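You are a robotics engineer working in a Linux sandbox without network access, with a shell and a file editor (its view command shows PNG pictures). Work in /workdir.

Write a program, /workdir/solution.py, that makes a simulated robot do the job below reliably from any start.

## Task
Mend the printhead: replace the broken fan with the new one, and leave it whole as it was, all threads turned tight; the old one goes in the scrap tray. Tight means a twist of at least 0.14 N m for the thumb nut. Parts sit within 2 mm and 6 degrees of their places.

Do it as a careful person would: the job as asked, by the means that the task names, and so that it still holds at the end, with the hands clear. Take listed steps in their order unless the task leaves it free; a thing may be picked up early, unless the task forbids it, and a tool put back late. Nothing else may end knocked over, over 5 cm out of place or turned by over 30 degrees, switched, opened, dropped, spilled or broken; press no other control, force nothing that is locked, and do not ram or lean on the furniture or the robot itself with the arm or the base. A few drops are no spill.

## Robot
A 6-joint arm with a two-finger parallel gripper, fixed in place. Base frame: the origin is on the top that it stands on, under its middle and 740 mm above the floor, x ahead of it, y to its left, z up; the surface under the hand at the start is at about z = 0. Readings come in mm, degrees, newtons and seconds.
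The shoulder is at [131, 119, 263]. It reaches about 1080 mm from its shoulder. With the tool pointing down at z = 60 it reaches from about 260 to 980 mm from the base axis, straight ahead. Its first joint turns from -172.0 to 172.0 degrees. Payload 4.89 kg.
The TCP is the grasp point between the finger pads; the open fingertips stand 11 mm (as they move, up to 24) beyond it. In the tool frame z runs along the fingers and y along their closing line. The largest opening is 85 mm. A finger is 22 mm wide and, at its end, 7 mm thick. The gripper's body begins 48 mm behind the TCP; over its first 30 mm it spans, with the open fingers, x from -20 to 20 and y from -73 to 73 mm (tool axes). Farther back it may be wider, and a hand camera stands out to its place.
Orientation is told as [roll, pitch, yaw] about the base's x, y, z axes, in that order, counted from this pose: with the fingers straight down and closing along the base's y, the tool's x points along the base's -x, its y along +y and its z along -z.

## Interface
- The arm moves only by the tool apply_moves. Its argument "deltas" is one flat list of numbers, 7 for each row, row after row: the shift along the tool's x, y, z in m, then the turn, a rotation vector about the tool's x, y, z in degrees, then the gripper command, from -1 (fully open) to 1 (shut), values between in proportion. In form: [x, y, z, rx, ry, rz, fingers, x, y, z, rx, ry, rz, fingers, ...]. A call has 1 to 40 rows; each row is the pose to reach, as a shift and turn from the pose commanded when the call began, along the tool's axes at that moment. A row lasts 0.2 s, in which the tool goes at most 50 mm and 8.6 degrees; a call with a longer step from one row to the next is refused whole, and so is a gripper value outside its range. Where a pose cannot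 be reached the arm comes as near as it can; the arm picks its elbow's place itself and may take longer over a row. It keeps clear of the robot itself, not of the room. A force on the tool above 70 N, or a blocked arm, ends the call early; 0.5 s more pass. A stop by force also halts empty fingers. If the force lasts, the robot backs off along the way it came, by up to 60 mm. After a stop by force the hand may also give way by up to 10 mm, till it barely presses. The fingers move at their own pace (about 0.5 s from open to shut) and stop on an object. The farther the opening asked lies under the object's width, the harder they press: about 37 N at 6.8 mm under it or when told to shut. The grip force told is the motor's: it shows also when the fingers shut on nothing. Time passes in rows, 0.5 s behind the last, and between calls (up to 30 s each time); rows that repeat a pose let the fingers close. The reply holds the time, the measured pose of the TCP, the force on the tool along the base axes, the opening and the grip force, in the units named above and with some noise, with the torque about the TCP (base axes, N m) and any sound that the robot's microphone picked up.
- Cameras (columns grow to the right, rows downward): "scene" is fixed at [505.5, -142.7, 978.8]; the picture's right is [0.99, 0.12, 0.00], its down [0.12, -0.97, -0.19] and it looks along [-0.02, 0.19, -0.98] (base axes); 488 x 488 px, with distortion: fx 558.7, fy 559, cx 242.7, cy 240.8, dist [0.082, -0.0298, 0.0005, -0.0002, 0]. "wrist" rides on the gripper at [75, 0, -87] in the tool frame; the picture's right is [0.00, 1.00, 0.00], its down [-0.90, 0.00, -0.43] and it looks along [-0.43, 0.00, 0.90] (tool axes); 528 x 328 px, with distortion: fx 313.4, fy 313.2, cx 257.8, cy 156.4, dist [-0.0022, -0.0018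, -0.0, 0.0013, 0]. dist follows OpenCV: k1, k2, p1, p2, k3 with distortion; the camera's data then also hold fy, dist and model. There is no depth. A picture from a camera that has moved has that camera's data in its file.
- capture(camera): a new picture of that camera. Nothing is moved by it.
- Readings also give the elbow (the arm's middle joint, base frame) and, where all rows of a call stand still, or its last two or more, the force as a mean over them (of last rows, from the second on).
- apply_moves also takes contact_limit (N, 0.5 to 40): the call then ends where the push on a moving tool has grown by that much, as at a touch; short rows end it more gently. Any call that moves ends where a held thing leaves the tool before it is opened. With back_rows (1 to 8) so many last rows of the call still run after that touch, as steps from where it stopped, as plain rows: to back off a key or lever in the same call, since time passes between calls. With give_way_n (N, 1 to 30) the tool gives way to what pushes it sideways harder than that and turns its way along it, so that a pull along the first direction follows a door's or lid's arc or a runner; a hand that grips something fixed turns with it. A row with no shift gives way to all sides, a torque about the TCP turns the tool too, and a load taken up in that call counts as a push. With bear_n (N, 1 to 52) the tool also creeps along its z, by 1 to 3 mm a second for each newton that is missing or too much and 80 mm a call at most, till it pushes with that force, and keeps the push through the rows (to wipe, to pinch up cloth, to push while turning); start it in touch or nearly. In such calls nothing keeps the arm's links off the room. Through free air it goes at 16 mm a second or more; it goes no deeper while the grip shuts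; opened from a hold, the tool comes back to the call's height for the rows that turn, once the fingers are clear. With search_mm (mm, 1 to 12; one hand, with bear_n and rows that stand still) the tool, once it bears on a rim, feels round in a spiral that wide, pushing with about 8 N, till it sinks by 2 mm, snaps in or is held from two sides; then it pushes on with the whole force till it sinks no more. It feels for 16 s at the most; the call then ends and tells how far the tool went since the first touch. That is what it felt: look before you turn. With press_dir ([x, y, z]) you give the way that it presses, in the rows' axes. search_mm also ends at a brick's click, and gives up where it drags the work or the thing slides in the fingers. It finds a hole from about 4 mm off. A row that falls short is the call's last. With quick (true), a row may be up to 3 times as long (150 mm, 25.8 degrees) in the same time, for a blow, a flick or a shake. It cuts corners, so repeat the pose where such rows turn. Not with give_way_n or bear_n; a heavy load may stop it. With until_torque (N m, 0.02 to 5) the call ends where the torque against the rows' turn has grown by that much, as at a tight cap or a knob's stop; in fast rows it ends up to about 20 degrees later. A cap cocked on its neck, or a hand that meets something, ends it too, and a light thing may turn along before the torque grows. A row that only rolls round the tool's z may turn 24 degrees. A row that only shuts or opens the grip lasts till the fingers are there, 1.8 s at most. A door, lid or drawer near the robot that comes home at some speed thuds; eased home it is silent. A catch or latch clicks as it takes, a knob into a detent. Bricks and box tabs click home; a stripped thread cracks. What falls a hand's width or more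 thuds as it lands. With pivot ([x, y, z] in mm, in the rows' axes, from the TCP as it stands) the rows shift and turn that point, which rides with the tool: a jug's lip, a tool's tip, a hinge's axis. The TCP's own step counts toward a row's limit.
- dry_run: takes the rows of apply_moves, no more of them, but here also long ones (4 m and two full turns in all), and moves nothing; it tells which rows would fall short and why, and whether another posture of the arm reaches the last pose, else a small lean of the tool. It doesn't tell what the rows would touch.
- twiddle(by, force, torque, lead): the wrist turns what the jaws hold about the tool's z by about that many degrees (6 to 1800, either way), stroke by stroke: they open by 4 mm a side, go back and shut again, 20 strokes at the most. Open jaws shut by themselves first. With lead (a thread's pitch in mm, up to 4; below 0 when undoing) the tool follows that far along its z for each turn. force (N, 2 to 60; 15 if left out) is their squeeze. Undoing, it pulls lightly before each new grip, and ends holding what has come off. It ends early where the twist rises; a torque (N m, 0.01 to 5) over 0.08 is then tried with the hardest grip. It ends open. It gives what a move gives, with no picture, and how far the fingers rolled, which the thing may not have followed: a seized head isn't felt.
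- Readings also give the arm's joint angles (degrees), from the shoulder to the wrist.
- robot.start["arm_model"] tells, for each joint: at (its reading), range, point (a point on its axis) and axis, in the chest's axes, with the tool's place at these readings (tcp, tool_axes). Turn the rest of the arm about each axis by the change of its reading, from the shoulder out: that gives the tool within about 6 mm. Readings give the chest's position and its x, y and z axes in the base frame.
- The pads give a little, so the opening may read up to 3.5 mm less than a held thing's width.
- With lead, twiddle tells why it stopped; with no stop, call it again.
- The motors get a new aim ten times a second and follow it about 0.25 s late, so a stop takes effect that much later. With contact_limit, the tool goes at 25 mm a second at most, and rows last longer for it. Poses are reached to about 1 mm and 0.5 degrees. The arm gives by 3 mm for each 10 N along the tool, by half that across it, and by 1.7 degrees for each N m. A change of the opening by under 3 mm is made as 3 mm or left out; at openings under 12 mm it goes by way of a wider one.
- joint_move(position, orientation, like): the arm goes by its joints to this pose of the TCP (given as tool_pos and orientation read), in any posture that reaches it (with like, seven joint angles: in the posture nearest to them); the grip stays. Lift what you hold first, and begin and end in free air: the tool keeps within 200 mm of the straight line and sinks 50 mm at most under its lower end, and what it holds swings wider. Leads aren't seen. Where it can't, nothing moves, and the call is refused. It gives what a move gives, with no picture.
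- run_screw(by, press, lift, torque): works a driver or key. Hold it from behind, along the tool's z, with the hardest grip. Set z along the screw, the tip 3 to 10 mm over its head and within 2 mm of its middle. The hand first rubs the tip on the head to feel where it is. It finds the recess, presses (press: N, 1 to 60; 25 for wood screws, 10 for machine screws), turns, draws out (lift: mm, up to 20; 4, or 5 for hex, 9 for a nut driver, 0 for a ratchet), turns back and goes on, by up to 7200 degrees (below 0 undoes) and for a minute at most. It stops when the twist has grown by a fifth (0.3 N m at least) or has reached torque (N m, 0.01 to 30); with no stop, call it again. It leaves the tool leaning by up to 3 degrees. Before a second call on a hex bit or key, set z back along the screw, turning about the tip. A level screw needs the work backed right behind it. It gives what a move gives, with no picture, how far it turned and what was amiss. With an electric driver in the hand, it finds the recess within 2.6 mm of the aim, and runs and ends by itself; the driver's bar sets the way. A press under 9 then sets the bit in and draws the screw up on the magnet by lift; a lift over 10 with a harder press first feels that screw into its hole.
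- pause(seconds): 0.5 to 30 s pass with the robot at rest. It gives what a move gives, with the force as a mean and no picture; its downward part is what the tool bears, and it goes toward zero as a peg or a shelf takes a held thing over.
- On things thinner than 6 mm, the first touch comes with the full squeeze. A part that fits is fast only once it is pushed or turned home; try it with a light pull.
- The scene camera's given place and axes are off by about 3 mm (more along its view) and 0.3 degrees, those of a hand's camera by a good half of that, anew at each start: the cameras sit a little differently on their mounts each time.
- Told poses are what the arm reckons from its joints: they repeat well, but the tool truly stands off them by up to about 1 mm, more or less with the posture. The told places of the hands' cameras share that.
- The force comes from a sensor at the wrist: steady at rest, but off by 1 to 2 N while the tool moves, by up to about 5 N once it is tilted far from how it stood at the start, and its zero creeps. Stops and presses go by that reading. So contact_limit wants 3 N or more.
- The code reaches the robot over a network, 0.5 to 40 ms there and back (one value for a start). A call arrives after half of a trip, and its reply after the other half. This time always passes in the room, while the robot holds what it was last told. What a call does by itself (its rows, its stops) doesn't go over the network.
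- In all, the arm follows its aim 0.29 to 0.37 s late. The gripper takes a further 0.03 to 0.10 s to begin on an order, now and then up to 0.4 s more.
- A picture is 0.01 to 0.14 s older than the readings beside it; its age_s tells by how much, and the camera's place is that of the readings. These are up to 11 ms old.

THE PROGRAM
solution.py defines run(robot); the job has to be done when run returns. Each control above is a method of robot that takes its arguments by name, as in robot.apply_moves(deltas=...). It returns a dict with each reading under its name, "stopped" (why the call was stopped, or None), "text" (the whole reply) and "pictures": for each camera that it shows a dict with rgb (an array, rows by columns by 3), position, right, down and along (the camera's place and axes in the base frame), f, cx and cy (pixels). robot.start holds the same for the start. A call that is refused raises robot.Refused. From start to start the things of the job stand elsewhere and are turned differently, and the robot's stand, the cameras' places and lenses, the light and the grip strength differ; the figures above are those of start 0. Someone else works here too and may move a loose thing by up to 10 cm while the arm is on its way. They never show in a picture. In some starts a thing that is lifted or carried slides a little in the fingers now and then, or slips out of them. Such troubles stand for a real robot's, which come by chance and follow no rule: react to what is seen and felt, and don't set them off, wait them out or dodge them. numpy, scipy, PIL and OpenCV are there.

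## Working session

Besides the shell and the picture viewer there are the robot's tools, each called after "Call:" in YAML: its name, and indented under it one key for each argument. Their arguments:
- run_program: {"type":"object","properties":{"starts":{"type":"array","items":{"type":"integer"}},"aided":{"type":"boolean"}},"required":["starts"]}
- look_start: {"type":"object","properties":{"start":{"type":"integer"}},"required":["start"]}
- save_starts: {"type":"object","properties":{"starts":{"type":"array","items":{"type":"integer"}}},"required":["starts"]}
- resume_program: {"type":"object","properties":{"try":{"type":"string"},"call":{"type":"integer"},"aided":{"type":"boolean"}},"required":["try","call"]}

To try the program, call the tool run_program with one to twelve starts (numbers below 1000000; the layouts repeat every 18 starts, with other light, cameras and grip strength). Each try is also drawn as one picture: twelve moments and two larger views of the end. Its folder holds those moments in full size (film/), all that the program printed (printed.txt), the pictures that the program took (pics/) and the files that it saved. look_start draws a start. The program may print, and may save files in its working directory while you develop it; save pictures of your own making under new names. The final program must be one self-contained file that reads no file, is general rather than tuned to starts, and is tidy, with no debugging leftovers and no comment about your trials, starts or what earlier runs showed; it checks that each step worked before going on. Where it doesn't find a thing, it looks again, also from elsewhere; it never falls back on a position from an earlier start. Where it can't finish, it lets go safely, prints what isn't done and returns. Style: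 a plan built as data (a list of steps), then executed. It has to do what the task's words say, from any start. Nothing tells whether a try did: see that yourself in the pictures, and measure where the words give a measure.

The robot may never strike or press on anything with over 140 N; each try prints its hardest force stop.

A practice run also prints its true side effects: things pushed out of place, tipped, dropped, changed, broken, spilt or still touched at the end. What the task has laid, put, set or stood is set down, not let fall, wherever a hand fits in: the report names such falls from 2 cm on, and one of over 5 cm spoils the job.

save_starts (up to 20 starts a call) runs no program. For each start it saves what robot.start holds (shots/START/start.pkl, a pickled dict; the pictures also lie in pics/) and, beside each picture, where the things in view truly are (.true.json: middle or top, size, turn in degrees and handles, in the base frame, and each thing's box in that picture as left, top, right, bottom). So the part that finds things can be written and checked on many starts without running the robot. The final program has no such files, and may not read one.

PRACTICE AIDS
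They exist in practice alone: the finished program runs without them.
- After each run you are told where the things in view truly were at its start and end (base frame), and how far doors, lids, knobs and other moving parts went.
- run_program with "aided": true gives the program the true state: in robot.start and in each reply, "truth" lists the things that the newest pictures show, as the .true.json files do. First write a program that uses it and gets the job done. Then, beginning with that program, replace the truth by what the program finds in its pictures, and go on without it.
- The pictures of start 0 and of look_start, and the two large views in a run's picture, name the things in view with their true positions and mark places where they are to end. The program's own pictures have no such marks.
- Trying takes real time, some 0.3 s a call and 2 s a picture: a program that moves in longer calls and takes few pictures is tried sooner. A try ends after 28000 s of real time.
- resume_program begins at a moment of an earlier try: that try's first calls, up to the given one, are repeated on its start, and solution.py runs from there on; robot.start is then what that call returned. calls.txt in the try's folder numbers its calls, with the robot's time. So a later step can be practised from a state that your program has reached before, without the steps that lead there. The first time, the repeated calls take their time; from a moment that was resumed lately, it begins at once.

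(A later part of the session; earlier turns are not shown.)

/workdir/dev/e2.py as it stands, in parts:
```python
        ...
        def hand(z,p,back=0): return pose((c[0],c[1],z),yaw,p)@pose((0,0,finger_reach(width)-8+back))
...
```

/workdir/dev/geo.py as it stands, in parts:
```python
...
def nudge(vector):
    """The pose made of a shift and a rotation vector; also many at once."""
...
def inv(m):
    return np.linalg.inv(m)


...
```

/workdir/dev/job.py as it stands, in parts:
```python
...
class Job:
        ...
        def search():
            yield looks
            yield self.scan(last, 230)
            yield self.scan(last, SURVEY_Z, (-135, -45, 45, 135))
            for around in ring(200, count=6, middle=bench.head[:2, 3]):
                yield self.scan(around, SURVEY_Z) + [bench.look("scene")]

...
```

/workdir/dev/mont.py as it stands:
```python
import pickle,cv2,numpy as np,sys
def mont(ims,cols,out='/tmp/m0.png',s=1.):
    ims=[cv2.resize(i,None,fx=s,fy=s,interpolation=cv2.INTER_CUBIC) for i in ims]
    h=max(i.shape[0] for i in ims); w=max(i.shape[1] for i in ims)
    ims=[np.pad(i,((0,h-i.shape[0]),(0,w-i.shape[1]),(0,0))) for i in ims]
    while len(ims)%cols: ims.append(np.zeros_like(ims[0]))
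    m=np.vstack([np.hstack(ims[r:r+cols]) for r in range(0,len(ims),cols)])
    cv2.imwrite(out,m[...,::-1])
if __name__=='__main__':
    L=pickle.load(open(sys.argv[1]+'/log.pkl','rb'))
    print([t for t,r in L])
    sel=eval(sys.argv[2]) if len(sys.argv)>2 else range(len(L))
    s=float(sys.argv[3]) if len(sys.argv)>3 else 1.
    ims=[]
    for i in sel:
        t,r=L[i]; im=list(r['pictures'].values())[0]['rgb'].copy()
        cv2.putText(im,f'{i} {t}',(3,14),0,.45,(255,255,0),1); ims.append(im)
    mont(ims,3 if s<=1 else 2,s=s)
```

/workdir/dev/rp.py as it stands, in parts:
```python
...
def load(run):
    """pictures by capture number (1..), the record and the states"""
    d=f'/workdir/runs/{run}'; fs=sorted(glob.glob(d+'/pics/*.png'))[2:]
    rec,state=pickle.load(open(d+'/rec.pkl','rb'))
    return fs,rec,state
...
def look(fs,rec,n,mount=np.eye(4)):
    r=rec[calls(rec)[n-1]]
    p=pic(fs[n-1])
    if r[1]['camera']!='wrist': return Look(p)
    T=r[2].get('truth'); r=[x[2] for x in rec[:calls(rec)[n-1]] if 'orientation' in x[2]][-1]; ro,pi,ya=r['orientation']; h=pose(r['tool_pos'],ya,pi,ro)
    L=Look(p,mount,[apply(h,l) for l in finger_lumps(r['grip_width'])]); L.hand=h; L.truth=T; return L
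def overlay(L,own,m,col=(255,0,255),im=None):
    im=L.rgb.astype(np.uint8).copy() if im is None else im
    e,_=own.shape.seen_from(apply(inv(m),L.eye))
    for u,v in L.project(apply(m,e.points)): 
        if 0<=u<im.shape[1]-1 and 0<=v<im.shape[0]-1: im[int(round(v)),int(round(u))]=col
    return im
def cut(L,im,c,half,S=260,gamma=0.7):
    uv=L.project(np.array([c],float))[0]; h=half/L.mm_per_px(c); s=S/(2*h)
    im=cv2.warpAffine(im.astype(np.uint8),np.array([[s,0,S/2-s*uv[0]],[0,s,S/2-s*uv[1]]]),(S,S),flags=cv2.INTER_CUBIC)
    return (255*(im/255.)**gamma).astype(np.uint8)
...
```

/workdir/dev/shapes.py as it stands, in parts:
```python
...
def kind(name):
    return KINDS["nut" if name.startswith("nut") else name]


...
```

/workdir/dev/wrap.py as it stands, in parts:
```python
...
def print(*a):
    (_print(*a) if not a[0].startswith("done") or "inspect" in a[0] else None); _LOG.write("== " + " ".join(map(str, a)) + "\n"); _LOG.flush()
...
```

```bash
cd /workdir; cat > dev/tr.sh <<'E'
#!/bin/bash
# tr.sh run pattern before after [width]
grep -v capture /workdir/runs/$1/trace.txt | sed -E 's/TRUE \[\(/T /; s/  +/ /g; s/stopped in row ([0-9]+): the force on the tool changed.*/TOUCH \1/; s/ Tz[-0-9.]+//' | cut -c1-${5:-175} | grep -E -m${6:-1} -B$3 -A$4 "$2"
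E
chmod +x dev/tr.sh; dev/tr.sh 015_start0 "passed its limit|slipped" 8 22 200; echo; grep -n "limit" runs/015_start0/trace.txt | cut -c1-250; echo ------; dev/tr.sh 015_start2 "does not reach" 18 0 220
```

```text
97 apply [2] t461.8 [328.4, 151.3, 64.2] [-0.3, -0.3, 0.0] F[0.3, 0.1, -0.2] w68.0 f0.0 j7 3.9 
98 apply [12] t464.8 [459.2, 129.5, 121.9] [0.2, 0.2, 0.0] F[0.3, 0.2, 0.4] w68.0 f0.1 j7 -0.8 
 # confirm duct [459.05 130.26 68.27] yaw 0.1 tilt 0.5 merit 0.93 T [469.0, 130.0, 68.0], 0.0, 0)]
100 apply [10, 7] t467.6 [459.3, 130.2, 84.5] [0.2, 0.2, 0.0] F[0.3, 0.0, 0.3] w68.0 f0.1 j7 -0.7 
101 apply [3] t468.9 [459.4, 130.1, 84.7] [-0.1, 0.1, 0.0] F[0.1, 0.3, 3.5] w54.1 f36.5 j7 -0.5 
 # held duct [459.26 130.12 68.18] yaw 0.1 tilt 0.5 merit 0.87 [ -0.11 0.05 -16.52 0.54 0.06 0.14] T [470.0, 130.0, 68.0], 0.0, 0)]
103 apply [9, 14] t471.6 [459.3, 130.0, 118.1] [-0.1, 0.1, 0.0] F[0.5, -0.1, -0.2] w54.1 f36.4 j7 -0.5 
 # spot [369.15 0.51 23.36] 2.63
105 apply [21] t476.3 [369.9, 1.8, 37.3] [-0.3, -0.4, 0.0] F[-0.1, -0.4, 2.8] w32.0 f0.1 j7 -25.2 stopped in row 21: the force on the tool passed its limit at 70 N (the read
== take the duct off: the part slipped out of the fingers
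106 apply [2] t477.5 [369.9, 2.0, 36.9] [-0.3, -0.4, 0.0] F[0.6, -0.2, 0.2] w85.1 f0.0 j7 -25.2 
107 apply [20] t482.1 [369.8, 1.5, 230.1] [0.1, 0.2, 94.5] F[0.6, 0.0, 0.0] w85.1 f0.1 j7 -119.7 
109 apply [21] t486.9 [369.8, 1.4, 229.7] [0.2, 0.1, -25.7] F[0.6, -0.1, -0.3] w85.1 f0.3 j7 0.2 
111 apply [21] t491.8 [369.8, 1.9, 229.6] [0.1, 0.2, -145.2] F[0.5, 0.0, 0.2] w85.1 f0.0 j7 119.8 
113 apply [8] t494.1 [371.3, -6.0, 135.3] [0.1, 0.2, -146.7] F[0.7, -0.1, 0.5] w85.1 f0.0 j7 119.9 
115 apply [21] t498.9 [371.1, -6.3, 134.0] [-0.2, 0.0, -27.2] F[0.8, -0.3, 0.5] w85.1 f0.1 j7 0.7 
117 apply [21] t503.8 [371.7, -5.9, 135.4] [0.0, -0.2, 93.4] F[0.3, -0.3, -0.1] w85.1 f0.2 j7 -120.1 
 # identify duct [367.93 -7.23 6.73] yaw 4.3 tilt 0.0 merit 0.89 T [378.0, -7.0, 7.0], 4.0, 0)]
== done: take the duct off
 # grasp old fan [ 0. 0. 16.3 0. 0. 0. ] 50 0.42 1.15 T [460.0, 130.0, 54.0], 0.0, 0)]
120 apply [2] t507.2 [371.7, -5.9, 135.4] [0.0, -0.2, 93.3] F[0.4, -0.4, -0.2] w64.3 f0.1 j7 -120.1 
121 apply [17] t511.2 [459.3, 129.7, 121.5] [0.2, 0.3, 0.2] F[0.5, 0.3, 0.7] w64.3 f0.1 j7 -0.9 
 # confirm old fan [458.83 130.51 54.27] yaw 0.0 tilt 0.2 merit 0.87 T [460.0, 130.0, 54.0], 0.0, 0)]
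123 apply [13, 7] t514.6 [459.2, 130.5, 70.8] [-0.3, -0.2, 0.2] F[0.4, 0.3, 0.2] w64.3 f0.0 j7 -0.5 
124 apply [3] t516.5 [459.3, 130.4, 70.9] [-0.3, -0.2, -0.1] F[0.5, -0.3, 0.6] w49.9 f36.9 j7 -0.3 
 # held old fan [459. 130.3 54.19] yaw 0.1 tilt 0.3 merit 0.77 [ -0.36 -0.02 -16.71 0.64 0.29 0.22] T [460.0, 130.0, 54.0], 0.0, 0)]
126 apply [13, 14] t519.9 [458.9, 130.1, 118.5] [-0.3, -0.3, -0.1] F[0.5, -0.3, -0.1] w49.9 f36.6 j7 -0.3 
128 apply [26] t525.8 [643.1, 33.0, 61.6] [-0.7, -0.1, -41.4] F[0.5, -0.1, 0.1] w49.9 f37.0 j7 31.6 
 # held old fan [642.87 32.11 44.38] yaw -41.3 tilt 0.3 merit 0.90 [ 0.39 -0.61 -17.23 0.41 0.13 0.1 ] T [644.0, 33.0, 44.0], -41.0, 0)]
 # confirm tray [643.52 31.03 13.91] yaw -41.5 tilt 0.5 merit 0.83 T [644.0, 32.0, 15.0], 138.0, 0)]
131 apply [1] t526.9 [644.4, 31.0, 61.7] [0.1, 0.0, -41.4] F[0.9, 0.0, -0.3] w49.9 f37.1 j7 31.2 

136:105 apply [21] t476.3 [369.9, 1.8, 37.3] [-0.3, -0.4, 0.0] F[-0.1, -0.4, 2.8] Tz-0.02 w32.0 f0.1 j7 -25.2  stopped in row 21: the force on the tool passed its limit at 70 N (the read
------
99 apply [12] t481.4 [179.8, -459.0, 121.7] [0.1, 0.0, -89.9] F[-0.5, 0.2, 0.3] w68.0 f0.1 j7 -2.0 
 # confirm duct [ 179.9 -458.69 68.14] yaw -89.8 tilt 0.2 merit 0.94 T [180.0, -470.0, 68.0], -90.0, 0)]
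101 apply [10, 7] t484.2 [179.7, -458.9, 83.8] [0.1, 0.0, -89.9] F[-0.4, -0.2, 0.1] w68.0 f0.1 j7 -2.0 
102 apply [3] t485.7 [179.9, -458.9, 83.8] [0.2, 0.0, -89.8] F[-0.8, -0.1, 0.5] w54.1 f39.8 j7 -2.0 
 # held duct [ 179.31 -458.76 68.09] yaw -90.0 tilt 0.2 merit 0.91 [ -0.14 -0.64 -15.71 0.01 0.06 -0.25] T [180.0, -470.0, 68.0], -90.0, 0)]
104 apply [9, 14] t488.3 [180.1, -458.4, 117.4] [0.2, 0.0, -89.8] F[-0.3, -0.2, -0.7] w54.1 f39.7 j7 -2.0 
105 dry would fall short: row 1, 2, 3 (row 1: the arm would meet the robot's body; short by 33.0 mm and 0.0 degrees; no clear posture reaches the la
106 dry would fall short: row 1, 2, 3 (row 1: the arm would meet the robot's body; short by 47.0 mm and 0.0 degrees; no clear posture reaches the la
107 dry would fall short: row 1, 2, 3 (row 1: the arm would meet the robot's body; short by 30.0 mm and 0.0 degrees; no clear posture reaches the la
108 dry would fall short: row 1, 2, 3 (row 1: the arm would meet the robot's body; short by 40.0 mm and 0.0 degrees; no clear posture reaches the la
109 dry would fall short: row 1, 2, 3 (row 1: the arm would meet the robot's body; short by 65.0 mm and 0.0 degrees; no clear posture reaches the la
110 dry would fall short: row 1, 2, 3 (row 1: the arm would meet the robot's body; short by 63.0 mm and 0.0 degrees; no clear posture reaches the la
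111 dry would fall short: row 1, 2, 3 (row 1: the arm would meet the robot's body; short by 16.0 mm and 0.0 degrees; no clear posture reaches the la
112 dry would fall short: row 1, 2, 3 (row 1: the arm would meet the robot's body; short by 71.0 mm and 0.0 degrees; no clear posture reaches the la
113 dry would fall short: row 1, 2, 3 (row 1: the arm would meet the robot's body; short by 82.0 mm and 0.0 degrees; no clear posture reaches the la
114 dry would fall short: row 2, 3 (row 2: the arm would meet the robot's body; short by 33.0 mm and 6.0 degrees; no clear posture reaches the last 
115 dry would fall short: row 2, 3 (row 2: the arm would meet the robot's body; short by 47.0 mm and 9.0 degrees; no clear posture reaches the last 
116 dry would fall short: row 1, 2, 3 (row 1: the arm would meet the robot's body; short by 23.0 mm and 0.0 degrees; no clear posture reaches the la
== take the duct off: the arm does not reach there
```

```bash
cd /workdir; dev/tr.sh 015_start4 "does not find" 75 12 175 | grep -E "#|==|TOUCH|twid"; echo -----; dev/tr.sh 015_start5 "slipped" 3 90 | grep -E "#|==|TOUCH|twid"
```

```text
 # held nut 1 [529.22 98.95 101.82] yaw 134.9 tilt 0.4 merit 0.96 [ -0.1 -0.24 -20.58 -0.94 -0.7 75. ] T [529.0, 100.0, 101.0], 128.0, 1), ([491.0, -10.0, 8.0], 115.0, 0)]
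 # held nut 1 [530.42 98.68 101.09] yaw 134.9 tilt 0.0 merit 0.96 [ 0.04 -0.2 -20.41 -0.96 -0.64 75. ] T [530.0, 100.0, 100.0], 128.0, 1), ([491.0, -10.0, 8.0], 115.0, 0)]
 # held nut 1 [530.66 99.25 101.55] yaw 134.9 tilt 0.1 merit 1.00 [ 0.01 -0.61 -20.35 -0.94 -0.55 75. ] T [531.0, 100.0, 100.0], 128.0, 1), ([491.0, -10.0, 8.0], 115.0, 0)]
237 apply [12, 4] t677.6 [530.0, 99.4, 118.0] [0.4, 1.0, 59.9] F[-1.5, 0.7, 0.3] w21.8 f41.1 j7 -63.7 TOUCH 7
 # held nut 1 [529.91 98.47 97.59] yaw 134.9 tilt 0.3 merit 1.00 [ -0.49 -0.53 -20.42 -1.17 -0.85 75. ] T [530.0, 100.0, 96.0], 128.0, 0), ([491.0, -10.0, 8.0], 115.0, 0)]
 # nut on tip 6.19 [-1.5 0.7 0.3]
239 twidd [1800, 0.8, 15, 0.2] t740.1 [530.8, 99.9, 114.8] [-0.8, -1.0, -149.3] F[-1.1, 0.7, 0.5] w32.6 f0.1 j7 145.1 {'fingers rolled': 1110.0, 'strokes': 7} 
 # nut on stud (20, 20) [530.3 99.27 93.99] yaw -0.3 tilt 0.5 merit 0.72 T [530.0, 100.0, 94.0], 100.0, 0), ([491.0, -10.0, 8.0], 115.0, 0)]
243 twidd [1800, 0.8, 15, 0.2] t819.7 [530.2, 99.9, 112.1] [0.1, 0.8, -56.4] F[-1.1, 0.8, 0.4] w32.6 f0.2 j7 51.9 {'fingers rolled': 1071.0, 'strokes': 8} the twist at the wri
 # nut on stud (20, 20) [530.24 99.21 91.46] yaw -0.1 tilt 0.3 merit 0.83 T [530.0, 100.0, 91.0], 92.0, 0), ([491.0, -10.0, 8.0], 115.0, 0)]
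== done: tighten the first nut
 # grasp nut 2 [ 0. 0. 21.3 0. 0. -75. ] 22 0 0.00 T [530.0, 100.0, 91.0], 92.0, 0), ([491.0, -10.0, 8.0], 115.0, 0)]
 # confirm nut 2 [491.02 -11.08 7.5 ] yaw 129.7 tilt 0.0 merit 0.92 T [530.0, 100.0, 91.0], 92.0, 0), ([491.0, -10.0, 8.0], 115.0, 0)]
 # held nut 2 [491.2 -11.66 7.91] yaw 129.8 tilt 0.8 merit 0.98 [ -0.26 -0.43 -20.99 -0.54 -0.71 75. ] T [530.0, 100.0, 91.0], 92.0, 0), ([491.0, -11.0, 8.0], 115.0, 0)]
 # held nut 2 [490.25 59.74 105.01] yaw 120.0 tilt 0.3 merit 0.96 [ -0.28 -0.47 -20.89 -0.72 -0.88 75. ] T [530.0, 100.0, 91.0], 92.0, 0), ([490.0, 61.0, 105.0], 105.0, 1)]
 # held nut 2 [489.19 58.22 100.63] yaw 120.0 tilt 0.4 merit 0.96 [ -0.79 -0.86 -21.1 -0.76 -0.88 75. ] T [530.0, 100.0, 91.0], 92.0, 0), ([490.0, 60.0, 99.0], 104.0, 1)]
 # held nut 2 [490.07 60.1 101.71] yaw 120.0 tilt 0.2 merit 1.00 [ -0.29 -0.65 -21.19 -0.58 -0.58 75. ] T [530.0, 100.0, 91.0], 92.0, 0), ([490.0, 61.0, 100.0], 104.0, 1)]
 # held nut 2 [489.6 59.23 101.27] yaw 120.2 tilt 0.2 merit 0.96 [ -0.49 -0.62 -21.34 -0.59 -0.59 75. ] T [530.0, 100.0, 91.0], 92.0, 0), ([490.0, 61.0, 100.0], 105.0, 1)]
270 apply [12, 4] t850.8 [489.8, 59.8, 119.3] [0.2, 1.0, 45.2] F[-1.2, 0.1, 0.8] w21.5 f42.1 j7 -54.8 TOUCH 6
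 # held nut 2 [489.52 58.62 97.8 ] yaw 120.2 tilt 0.6 merit 0.96 [ -0.66 -0.71 -21.51 -1.14 -1.27 74.99] T [530.0, 100.0, 91.0], 92.0, 0), ([490.0, 60.0, 96.0], 105.0, 0)]
 # nut on tip 6.40 [-1.2 0.1 0.8]
 # held nut 2 [489.8 59.42 101.72] yaw 119.7 tilt 0.3 merit 0.96 [ -0.87 -0.55 -21.61 -1.17 -1.31 74.99] T [530.0, 100.0, 91.0], 92.0, 0), ([490.0, 61.0, 100.0], 104.0, 0)]
275 apply [12, 4] t855.0 [490.3, 60.0, 119.5] [-0.1, 1.5, 44.6] F[-1.1, -1.7, -0.1] w21.5 f41.1 j7 -53.9 TOUCH 7
 # held nut 2 [489.39 58.74 97.75] yaw 119.6 tilt 0.7 merit 0.90 [ -0.96 -0.22 -21.78 -1.48 -1.76 74.99] T [530.0, 100.0, 91.0], 92.0, 0), ([490.0, 60.0, 96.0], 104.0, 0)]
 # nut on tip 6.35 [-1.1 -1.7 -0.1]
 # held nut 2 [490.13 59.08 101.13] yaw 119.7 tilt 0.3 merit 0.98 [ -0.85 -0.51 -21.91 -1.49 -1.85 74.99] T [530.0, 100.0, 91.0], 92.0, 0), ([490.0, 60.0, 100.0], 104.0, 1)]
283 apply [12, 4] t862.6 [490.5, 60.2, 120.1] [0.3, 2.1, 44.7] F[-1.3, 0.0, 0.4] w21.5 f42.0 j7 -53.8 TOUCH 6
 # held nut 2 [489.31 58.62 98.04] yaw 119.7 tilt 0.5 merit 0.91 [ -1.14 -0.4 -22.12 -1.69 -2.16 74.98] T [530.0, 100.0, 91.0], 92.0, 0), ([490.0, 60.0, 96.0], 104.0, 0)]
 # nut on tip 6.64 [-1.3 0. 0.4]
 # held nut 2 [490.32 59.5 101.23] yaw 120.2 tilt 0.2 merit 0.94 [ -0.89 -0.36 -22.23 -1.86 -2.36 74.98] T [530.0, 100.0, 91.0], 92.0, 0), ([491.0, 61.0, 100.0], 105.0, 1)]
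290 apply [12, 4] t869.0 [490.9, 60.7, 120.2] [0.1, 2.6, 45.2] F[-0.8, -0.3, 0.4] w21.5 f41.8 j7 -53.9 TOUCH 6
 # held nut 2 [489.18 58.47 97.91] yaw 120.2 tilt 0.5 merit 0.92 [ -1.78 -0.39 -22.39 -2.03 -2.68 74.98] T [530.0, 100.0, 91.0], 92.0, 0), ([490.0, 60.0, 96.0], 105.0, 0)]
 # nut on tip 6.51 [-0.8 -0.3 0.4]
== tighten the second nut: nut 2 does not find its stud
 # spot [491.95 -18.36 29.66] 1.37
 # held nut 2 [490.75 -20.59 17.42] yaw 120.2 tilt 0.3 merit 0.94 [ -1.38 -0.75 -22.51 -2.03 -2.69 74.98] T [530.0, 100.0, 91.0], 92.0, 0), ([491.0, -19.0, 16.0], 105.0, 1)]
296 apply [14, 4] t875.8 [492.2, -18.8, 31.4] [-0.1, 3.4, 45.2] F[-0.5, 0.5, 1.1] w21.5 f41.7 j7 -63.9 TOUCH 8
 # confirm nut 2 [491.29 -20.33 7.48] yaw 113.9 tilt 0.0 merit 0.89 T [530.0, 100.0, 91.0], 92.0, 0), ([491.0, -20.0, 8.0], 105.0, 0)]
 # grasp nut 2 [ 0. 0. 21.3 0. 0. -75. ] 22 0 0.00 T [530.0, 100.0, 91.0], 92.0, 0), ([491.0, -20.0, 8.0], 105.0, 0)]
 # confirm nut 2 [491.37 -20.2 7.5 ] yaw 105.7 tilt 0.0 merit 0.92 T [530.0, 100.0, 91.0], 92.0, 0), ([491.0, -20.0, 8.0], 105.0, 0)]
-----
 # held nut 2 [ 91.32 -401.82 7.23] yaw 27.1 tilt 0.4 merit 0.85 [ 0.38 -0.04 -21.08 -0.04 0.06 60. ] T [200.0, -430.0, 91.0], 21.0, 0), ([90.0, -401.0, 8.0], 25.0, 2)]
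== tighten the second nut: the part slipped out of the fingers
 # identify nut 2 [ 119.39 -398.57 9. ] yaw -126.8 tilt 40.9 merit 0.89 T [200.0, -430.0, 91.0], 21.0, 0), ([119.0, -398.0, 9.0], 34.0, 42)]
 # grasp nut 2 [ -2.69 10.05 20.51 -27.41 21.03 102.29] 22 5.79 6.81 T [200.0, -430.0, 91.0], 21.0, 0), ([119.0, -398.0, 9.0], 34.0, 42)]
 # confirm nut 2 [ 116.53 -398.8 11.88] yaw -118.0 tilt 37.9 merit 0.96 T [200.0, -430.0, 91.0], 21.0, 0), ([119.0, -398.0, 9.0], 34.0, 42)]
 # held nut 2 [ 116.33 -399.84 11.88] yaw -118.3 tilt 38.0 merit 0.96 [ 1.94 -0.84 -23.34 27.82 -21.3 -102.22] T [200.0, -430.0, 91.0], 21.0, 0), ([119.0, -399.0, 9.0], 31.0, 
 # spot [ 60.81 -391.7 28.2 ] 1.03
 # held nut 2 [ 52.05 -390.78 16.57] yaw -114.9 tilt 0.5 merit 0.98 [ 2.83 -0.69 -23.73 28.01 -21.46 -102.18] T [200.0, -430.0, 91.0], 21.0, 0), ([51.0, -390.0, 14.0], 28.0, 5
271 apply [14, 4] t846.1 [61.3, -392.1, 32.7] [0.2, 30.2, -9.8] F[-0.2, 0.3, 0.2] w22.0 f38.2 j7 -80.7 TOUCH 6
 # confirm nut 2 [ 53.27 -390.54 7.12] yaw -109.6 tilt 0.0 merit 0.95 T [200.0, -430.0, 91.0], 21.0, 0), ([52.0, -390.0, 8.0], 28.0, 0)]
 # grasp nut 2 [ 4.55 4.55 20.17 -7.85 18.96 44.53] 22 5.33 5.67 T [200.0, -430.0, 91.0], 21.0, 0), ([52.0, -390.0, 8.0], 28.0, 0)]
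 # confirm nut 2 [ 52.61 -390.74 7.15] yaw -106.5 tilt 0.0 merit 0.93 T [200.0, -430.0, 91.0], 21.0, 0), ([52.0, -390.0, 8.0], 28.0, 0)]
 # held nut 2 [ 52.65 -390.35 7.84] yaw -106.5 tilt 0.3 merit 0.66 [ 0.67 0.43 -21.12 7.74 -18.74 -44.54] T [200.0, -430.0, 91.0], 21.0, 0), ([52.0, -390.0, 8.0], 28.0, 2)]
 # spot [ 53.39 -406.69 27.19] 0.11
 # held nut 2 [ 51.92 -403.24 13.74] yaw -106.9 tilt 21.0 merit 0.82 [ 5.1 0.46 -23.2 15.51 -38.65 -43.46] T [200.0, -430.0, 91.0], 21.0, 0), ([49.0, -399.0, 17.0], 28.0, 2)]
292 apply [14, 4] t866.1 [55.7, -411.2, 25.5] [0.6, 40.4, -61.1] F[-0.2, 0.1, -0.1] w22.0 f37.4 j7 -28.6 TOUCH 10
 # confirm nut 2 [ 48.51 -397.77 7.12] yaw -103.6 tilt 0.0 merit 0.88 T [200.0, -430.0, 91.0], 21.0, 0), ([48.0, -396.0, 8.0], 24.0, 0)]
 # grasp nut 2 [ 5.57 3.21 20.17 -5.24 19.54 29.69] 22 5.33 5.67 T [200.0, -430.0, 91.0], 21.0, 0), ([48.0, -396.0, 8.0], 24.0, 0)]
 # confirm nut 2 [ 48.29 -397.43 7.12] yaw -109.1 tilt 0.0 merit 0.99 T [200.0, -430.0, 91.0], 21.0, 0), ([48.0, -396.0, 8.0], 24.0, 0)]
 # held nut 2 [ 48.37 -396.95 7.97] yaw -109.2 tilt 0.5 merit 0.54 [ -0.15 0.68 -21.28 5.12 -19.17 -29.7 ] T [200.0, -430.0, 91.0], 21.0, 0), ([48.0, -396.0, 8.0], 24.0, 0)]
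 # spot [ 51.37 -408.05 27.09] 0.06
 # held nut 2 [ 51.29 -403.92 13.55] yaw -109.2 tilt 21.7 merit 0.84 [ 4.16 0.6 -23.41 10.71 -40.33 -28.63] T [200.0, -430.0, 91.0], 21.0, 0), ([50.0, -400.0, 17.0], 24.0, 1)]
311 apply [14, 4] t885.4 [52.6, -412.9, 25.4] [0.0, 41.1, -79.1] F[-0.3, 0.3, -0.3] w21.6 f37.7 j7 -17.1 TOUCH 11
 # confirm nut 2 [ 49.85 -396.45 7.12] yaw -100.6 tilt 0.0 merit 0.86 T [200.0, -430.0, 91.0], 21.0, 0), ([49.0, -395.0, 8.0], 24.0, 0)]
 # grasp nut 2 [ 5.57 3.21 20.17 -5.24 19.54 29.69] 22 5.33 5.67 T [200.0, -430.0, 91.0], 21.0, 0), ([49.0, -395.0, 8.0], 24.0, 0)]
 # confirm nut 2 [ 49.95 -396.04 7.11] yaw -93.4 tilt 0.0 merit 0.93 T [200.0, -430.0, 91.0], 21.0, 0), ([49.0, -395.0, 8.0], 24.0, 0)]
 # held nut 2 [ 50.46 -395.73 7.51] yaw -93.6 tilt 0.2 merit 0.65 [ 0.37 0.34 -21.06 5.25 -19.58 -29.69] T [200.0, -430.0, 91.0], 21.0, 0), ([50.0, -395.0, 8.0], 24.0, 1)]
 # spot [ 53.42 -407.07 27.01] 0.05
 # held nut 2 [ 50.54 -400.81 17.05] yaw -93.1 tilt 0.2 merit 0.64 [ 0.18 0.17 -21.13 5.2 -19.35 -29.7 ] T [200.0, -430.0, 91.0], 21.0, 0), ([50.0, -400.0, 17.0], 24.0, 1)]
329 apply [14, 4] t902.1 [53.1, -407.5, 27.7] [0.1, 19.7, -63.6] F[0.4, 0.0, 0.1] w22.0 f37.8 j7 -37.4 TOUCH 8
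 # confirm nut 2 [ 50.63 -401.31 7.12] yaw -100.6 tilt 0.0 merit 0.96 T [200.0, -430.0, 91.0], 21.0, 0), ([50.0, -400.0, 8.0], 24.0, 0)]
 # grasp nut 2 [ 5.57 3.21 20.17 -5.24 19.54 29.69] 22 5.33 5.67 T [200.0, -430.0, 91.0], 21.0, 0), ([50.0, -400.0, 8.0], 24.0, 0)]
```

```bash
cd /workdir; cat > dev/slides.py <<'E'
import re,glob,sys,numpy as np
from scipy.spatial.transform import Rotation as R
for f in sorted(sum((glob.glob(f'/workdir/runs/{p}_start*/trace.txt') for p in sys.argv[1:]),[])):
    first=None; out=[]; n=0
    for l in open(f):
        if '# grasp' in l or ' twidd' in l: first=None
        if 'slipped' in l: out.append('SLIP '+l[3:25].strip())
        m=re.search(r'# held (.+?) \[.*merit ([\d.]+) \[(.*?)\]',l)
        if m and 'nut' not in m[1]:
            v=np.array(m[3].split(),float); r=R.from_rotvec(v[3:],degrees=True)
            if first is not None:
                d=v[:3]-first[0][:3]; dr=(r*first[1].inv()).as_rotvec(degrees=True)
                if np.abs(d).max()>1.0 or np.abs(dr).max()>1.5: out.append(f'{m[1]} d{d.round(1)} r{dr.round(1)}')
            first=(v,r)
    print(f.split('/')[-2],out)
E
python3 dev/slides.py 014 015
cat > dev/a.py <<'E'
from rp import *
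import re
fs,rec,st=load('015_start5'); s=st['tighten the second nut']
lines=open('/workdir/runs/015_start5/trace.txt').read().split('\n')
ims=[]; on=False
for i,l in enumerate(lines):
    if 'slipped' in l: on=True
    if on and '# held' in l and len(ims)<24:
        n=int(lines[i-1].split()[-1]); L=look(fs,rec,n,s['mount'])
        v=np.array(re.search(r'merit [\d.]+ \[(.*?)\]',l)[1].split(),float); m=L.hand@nudge(v)
        ims+=[cut(L,L.rgb,m[:3,3],24,190),cut(L,overlay(L,kind('nut'),m),m[:3,3],24,190)]
mont(ims,8)
r=[x for x in rec if x[0]=='dry_run' and 'would' in x[2]['text']][0][2]; print({k:v for k,v in r.items() if k!='truth'})
E
python3 dev/a.py; python3 -c "
import pickle
for k in (0,2,5):
    s=pickle.load(open(f'/workdir/shots/{k}/start.pkl','rb')); print(s['arm_model']['point'][0],s['chest position'])"
```

```text
014_start1 ['old fan d[ 1.2 -0.2 -0.4] r[-0.1 -0.2 -0.1]']
014_start2 []
014_start3 ['duct d[-0.   0.  -2.6] r[ 0.  -3.7 -0.1]']
014_start7 []
015_start0 ['SLIP take the duct off: the']
015_start10 ['guard d[-0.2 -0.2 -3. ] r[-0.   0.4 -0.1]', 'old fan d[-0.  -0.3 -4.1] r[ 0.2  0.8 -0.2]', 'duct d[ 0.1 -0.1 -3.7] r[-0.  -3.4  0. ]']
015_start2 []
015_start4 []
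015_start5 ['SLIP tighten the second nut']
015_start6 ['new fan d[-0.3  0.1 -2.6] r[-0.2 -0.5  0.2]']
015_start8 []
015_start9 ['SLIP undo the second nut: t', 'duct d[-0.   0.2 -1.8] r[0.  2.3 0.1]', 'new fan d[-0.2  0.7 -2.3] r[-0.1 -0.1 -0.2]']
{'stopped': None, 'text': "would fall short: row 7, 8, 9, 10 (row 7: the arm would meet the robot's body; short by 1.0 mm and 12.0 degrees; no clear posture reaches the last pose from here; it does with the tool turned by [22.0, 4.0, 20.0] degrees about the base axes)", 'would fall short': "row 7, 8, 9, 10 (row 7: the arm would meet the robot's body; short by 1.0 mm and 12.0 degrees; no clear posture reaches the last pose from here; it does with the tool turned by [22.0, 4.0, 20.0] degrees about the base axes)"}
[60.0, 0.0, 0.0] [0.0, 0.1, 263.0]
[60.0, 0.0, 0.0] [-0.0, 0.0, 262.8]
[60.0, 0.0, 0.0] [-0.1, 0.1, 263.0]
```

View /tmp/m0.png

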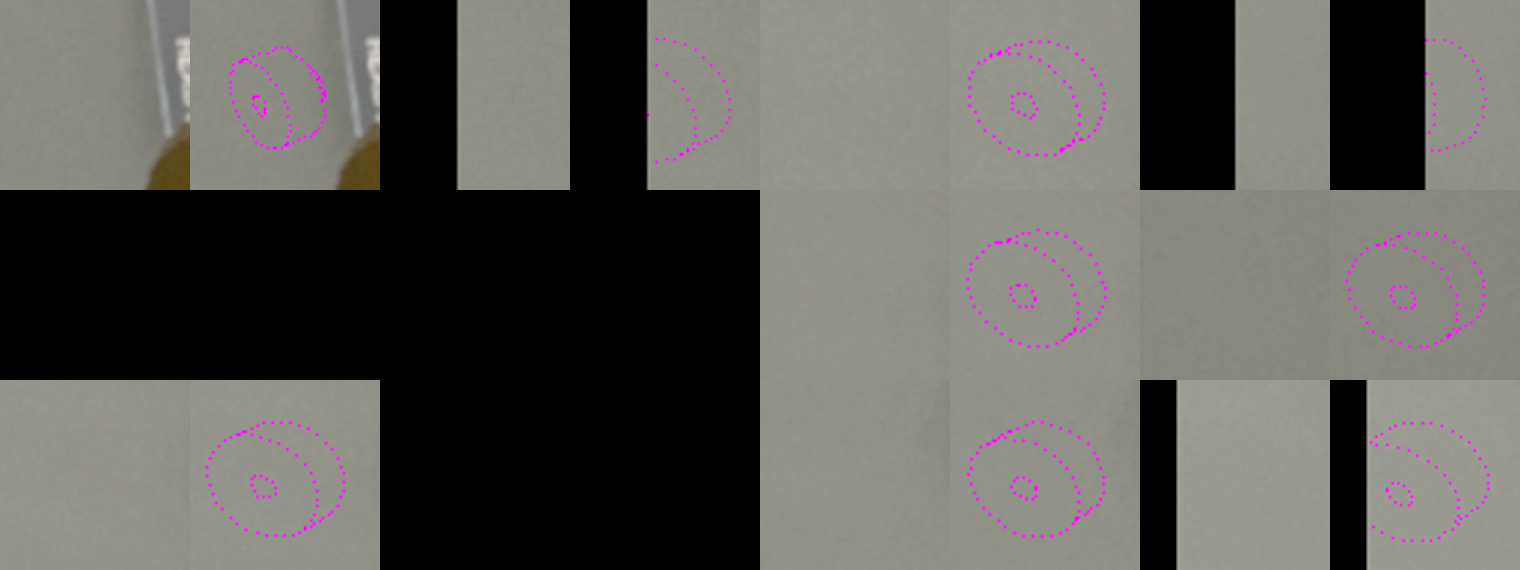

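```bash
cd /workdir; sed -i "s|fs=sorted(glob.glob(d+'/pics/\*.png'))\[2:\]|fs=sorted(glob.glob(d+'/pics/*.png'),key=lambda f:int(f.split('/')[-1].split('_')[0]))[2:]|" dev/rp.py; python3 dev/a.py >/dev/null; ls runs/015_start5/pics/*.png | wc -l; grep -c capture runs/015_start5/trace.txt
```

```text
271
269
```

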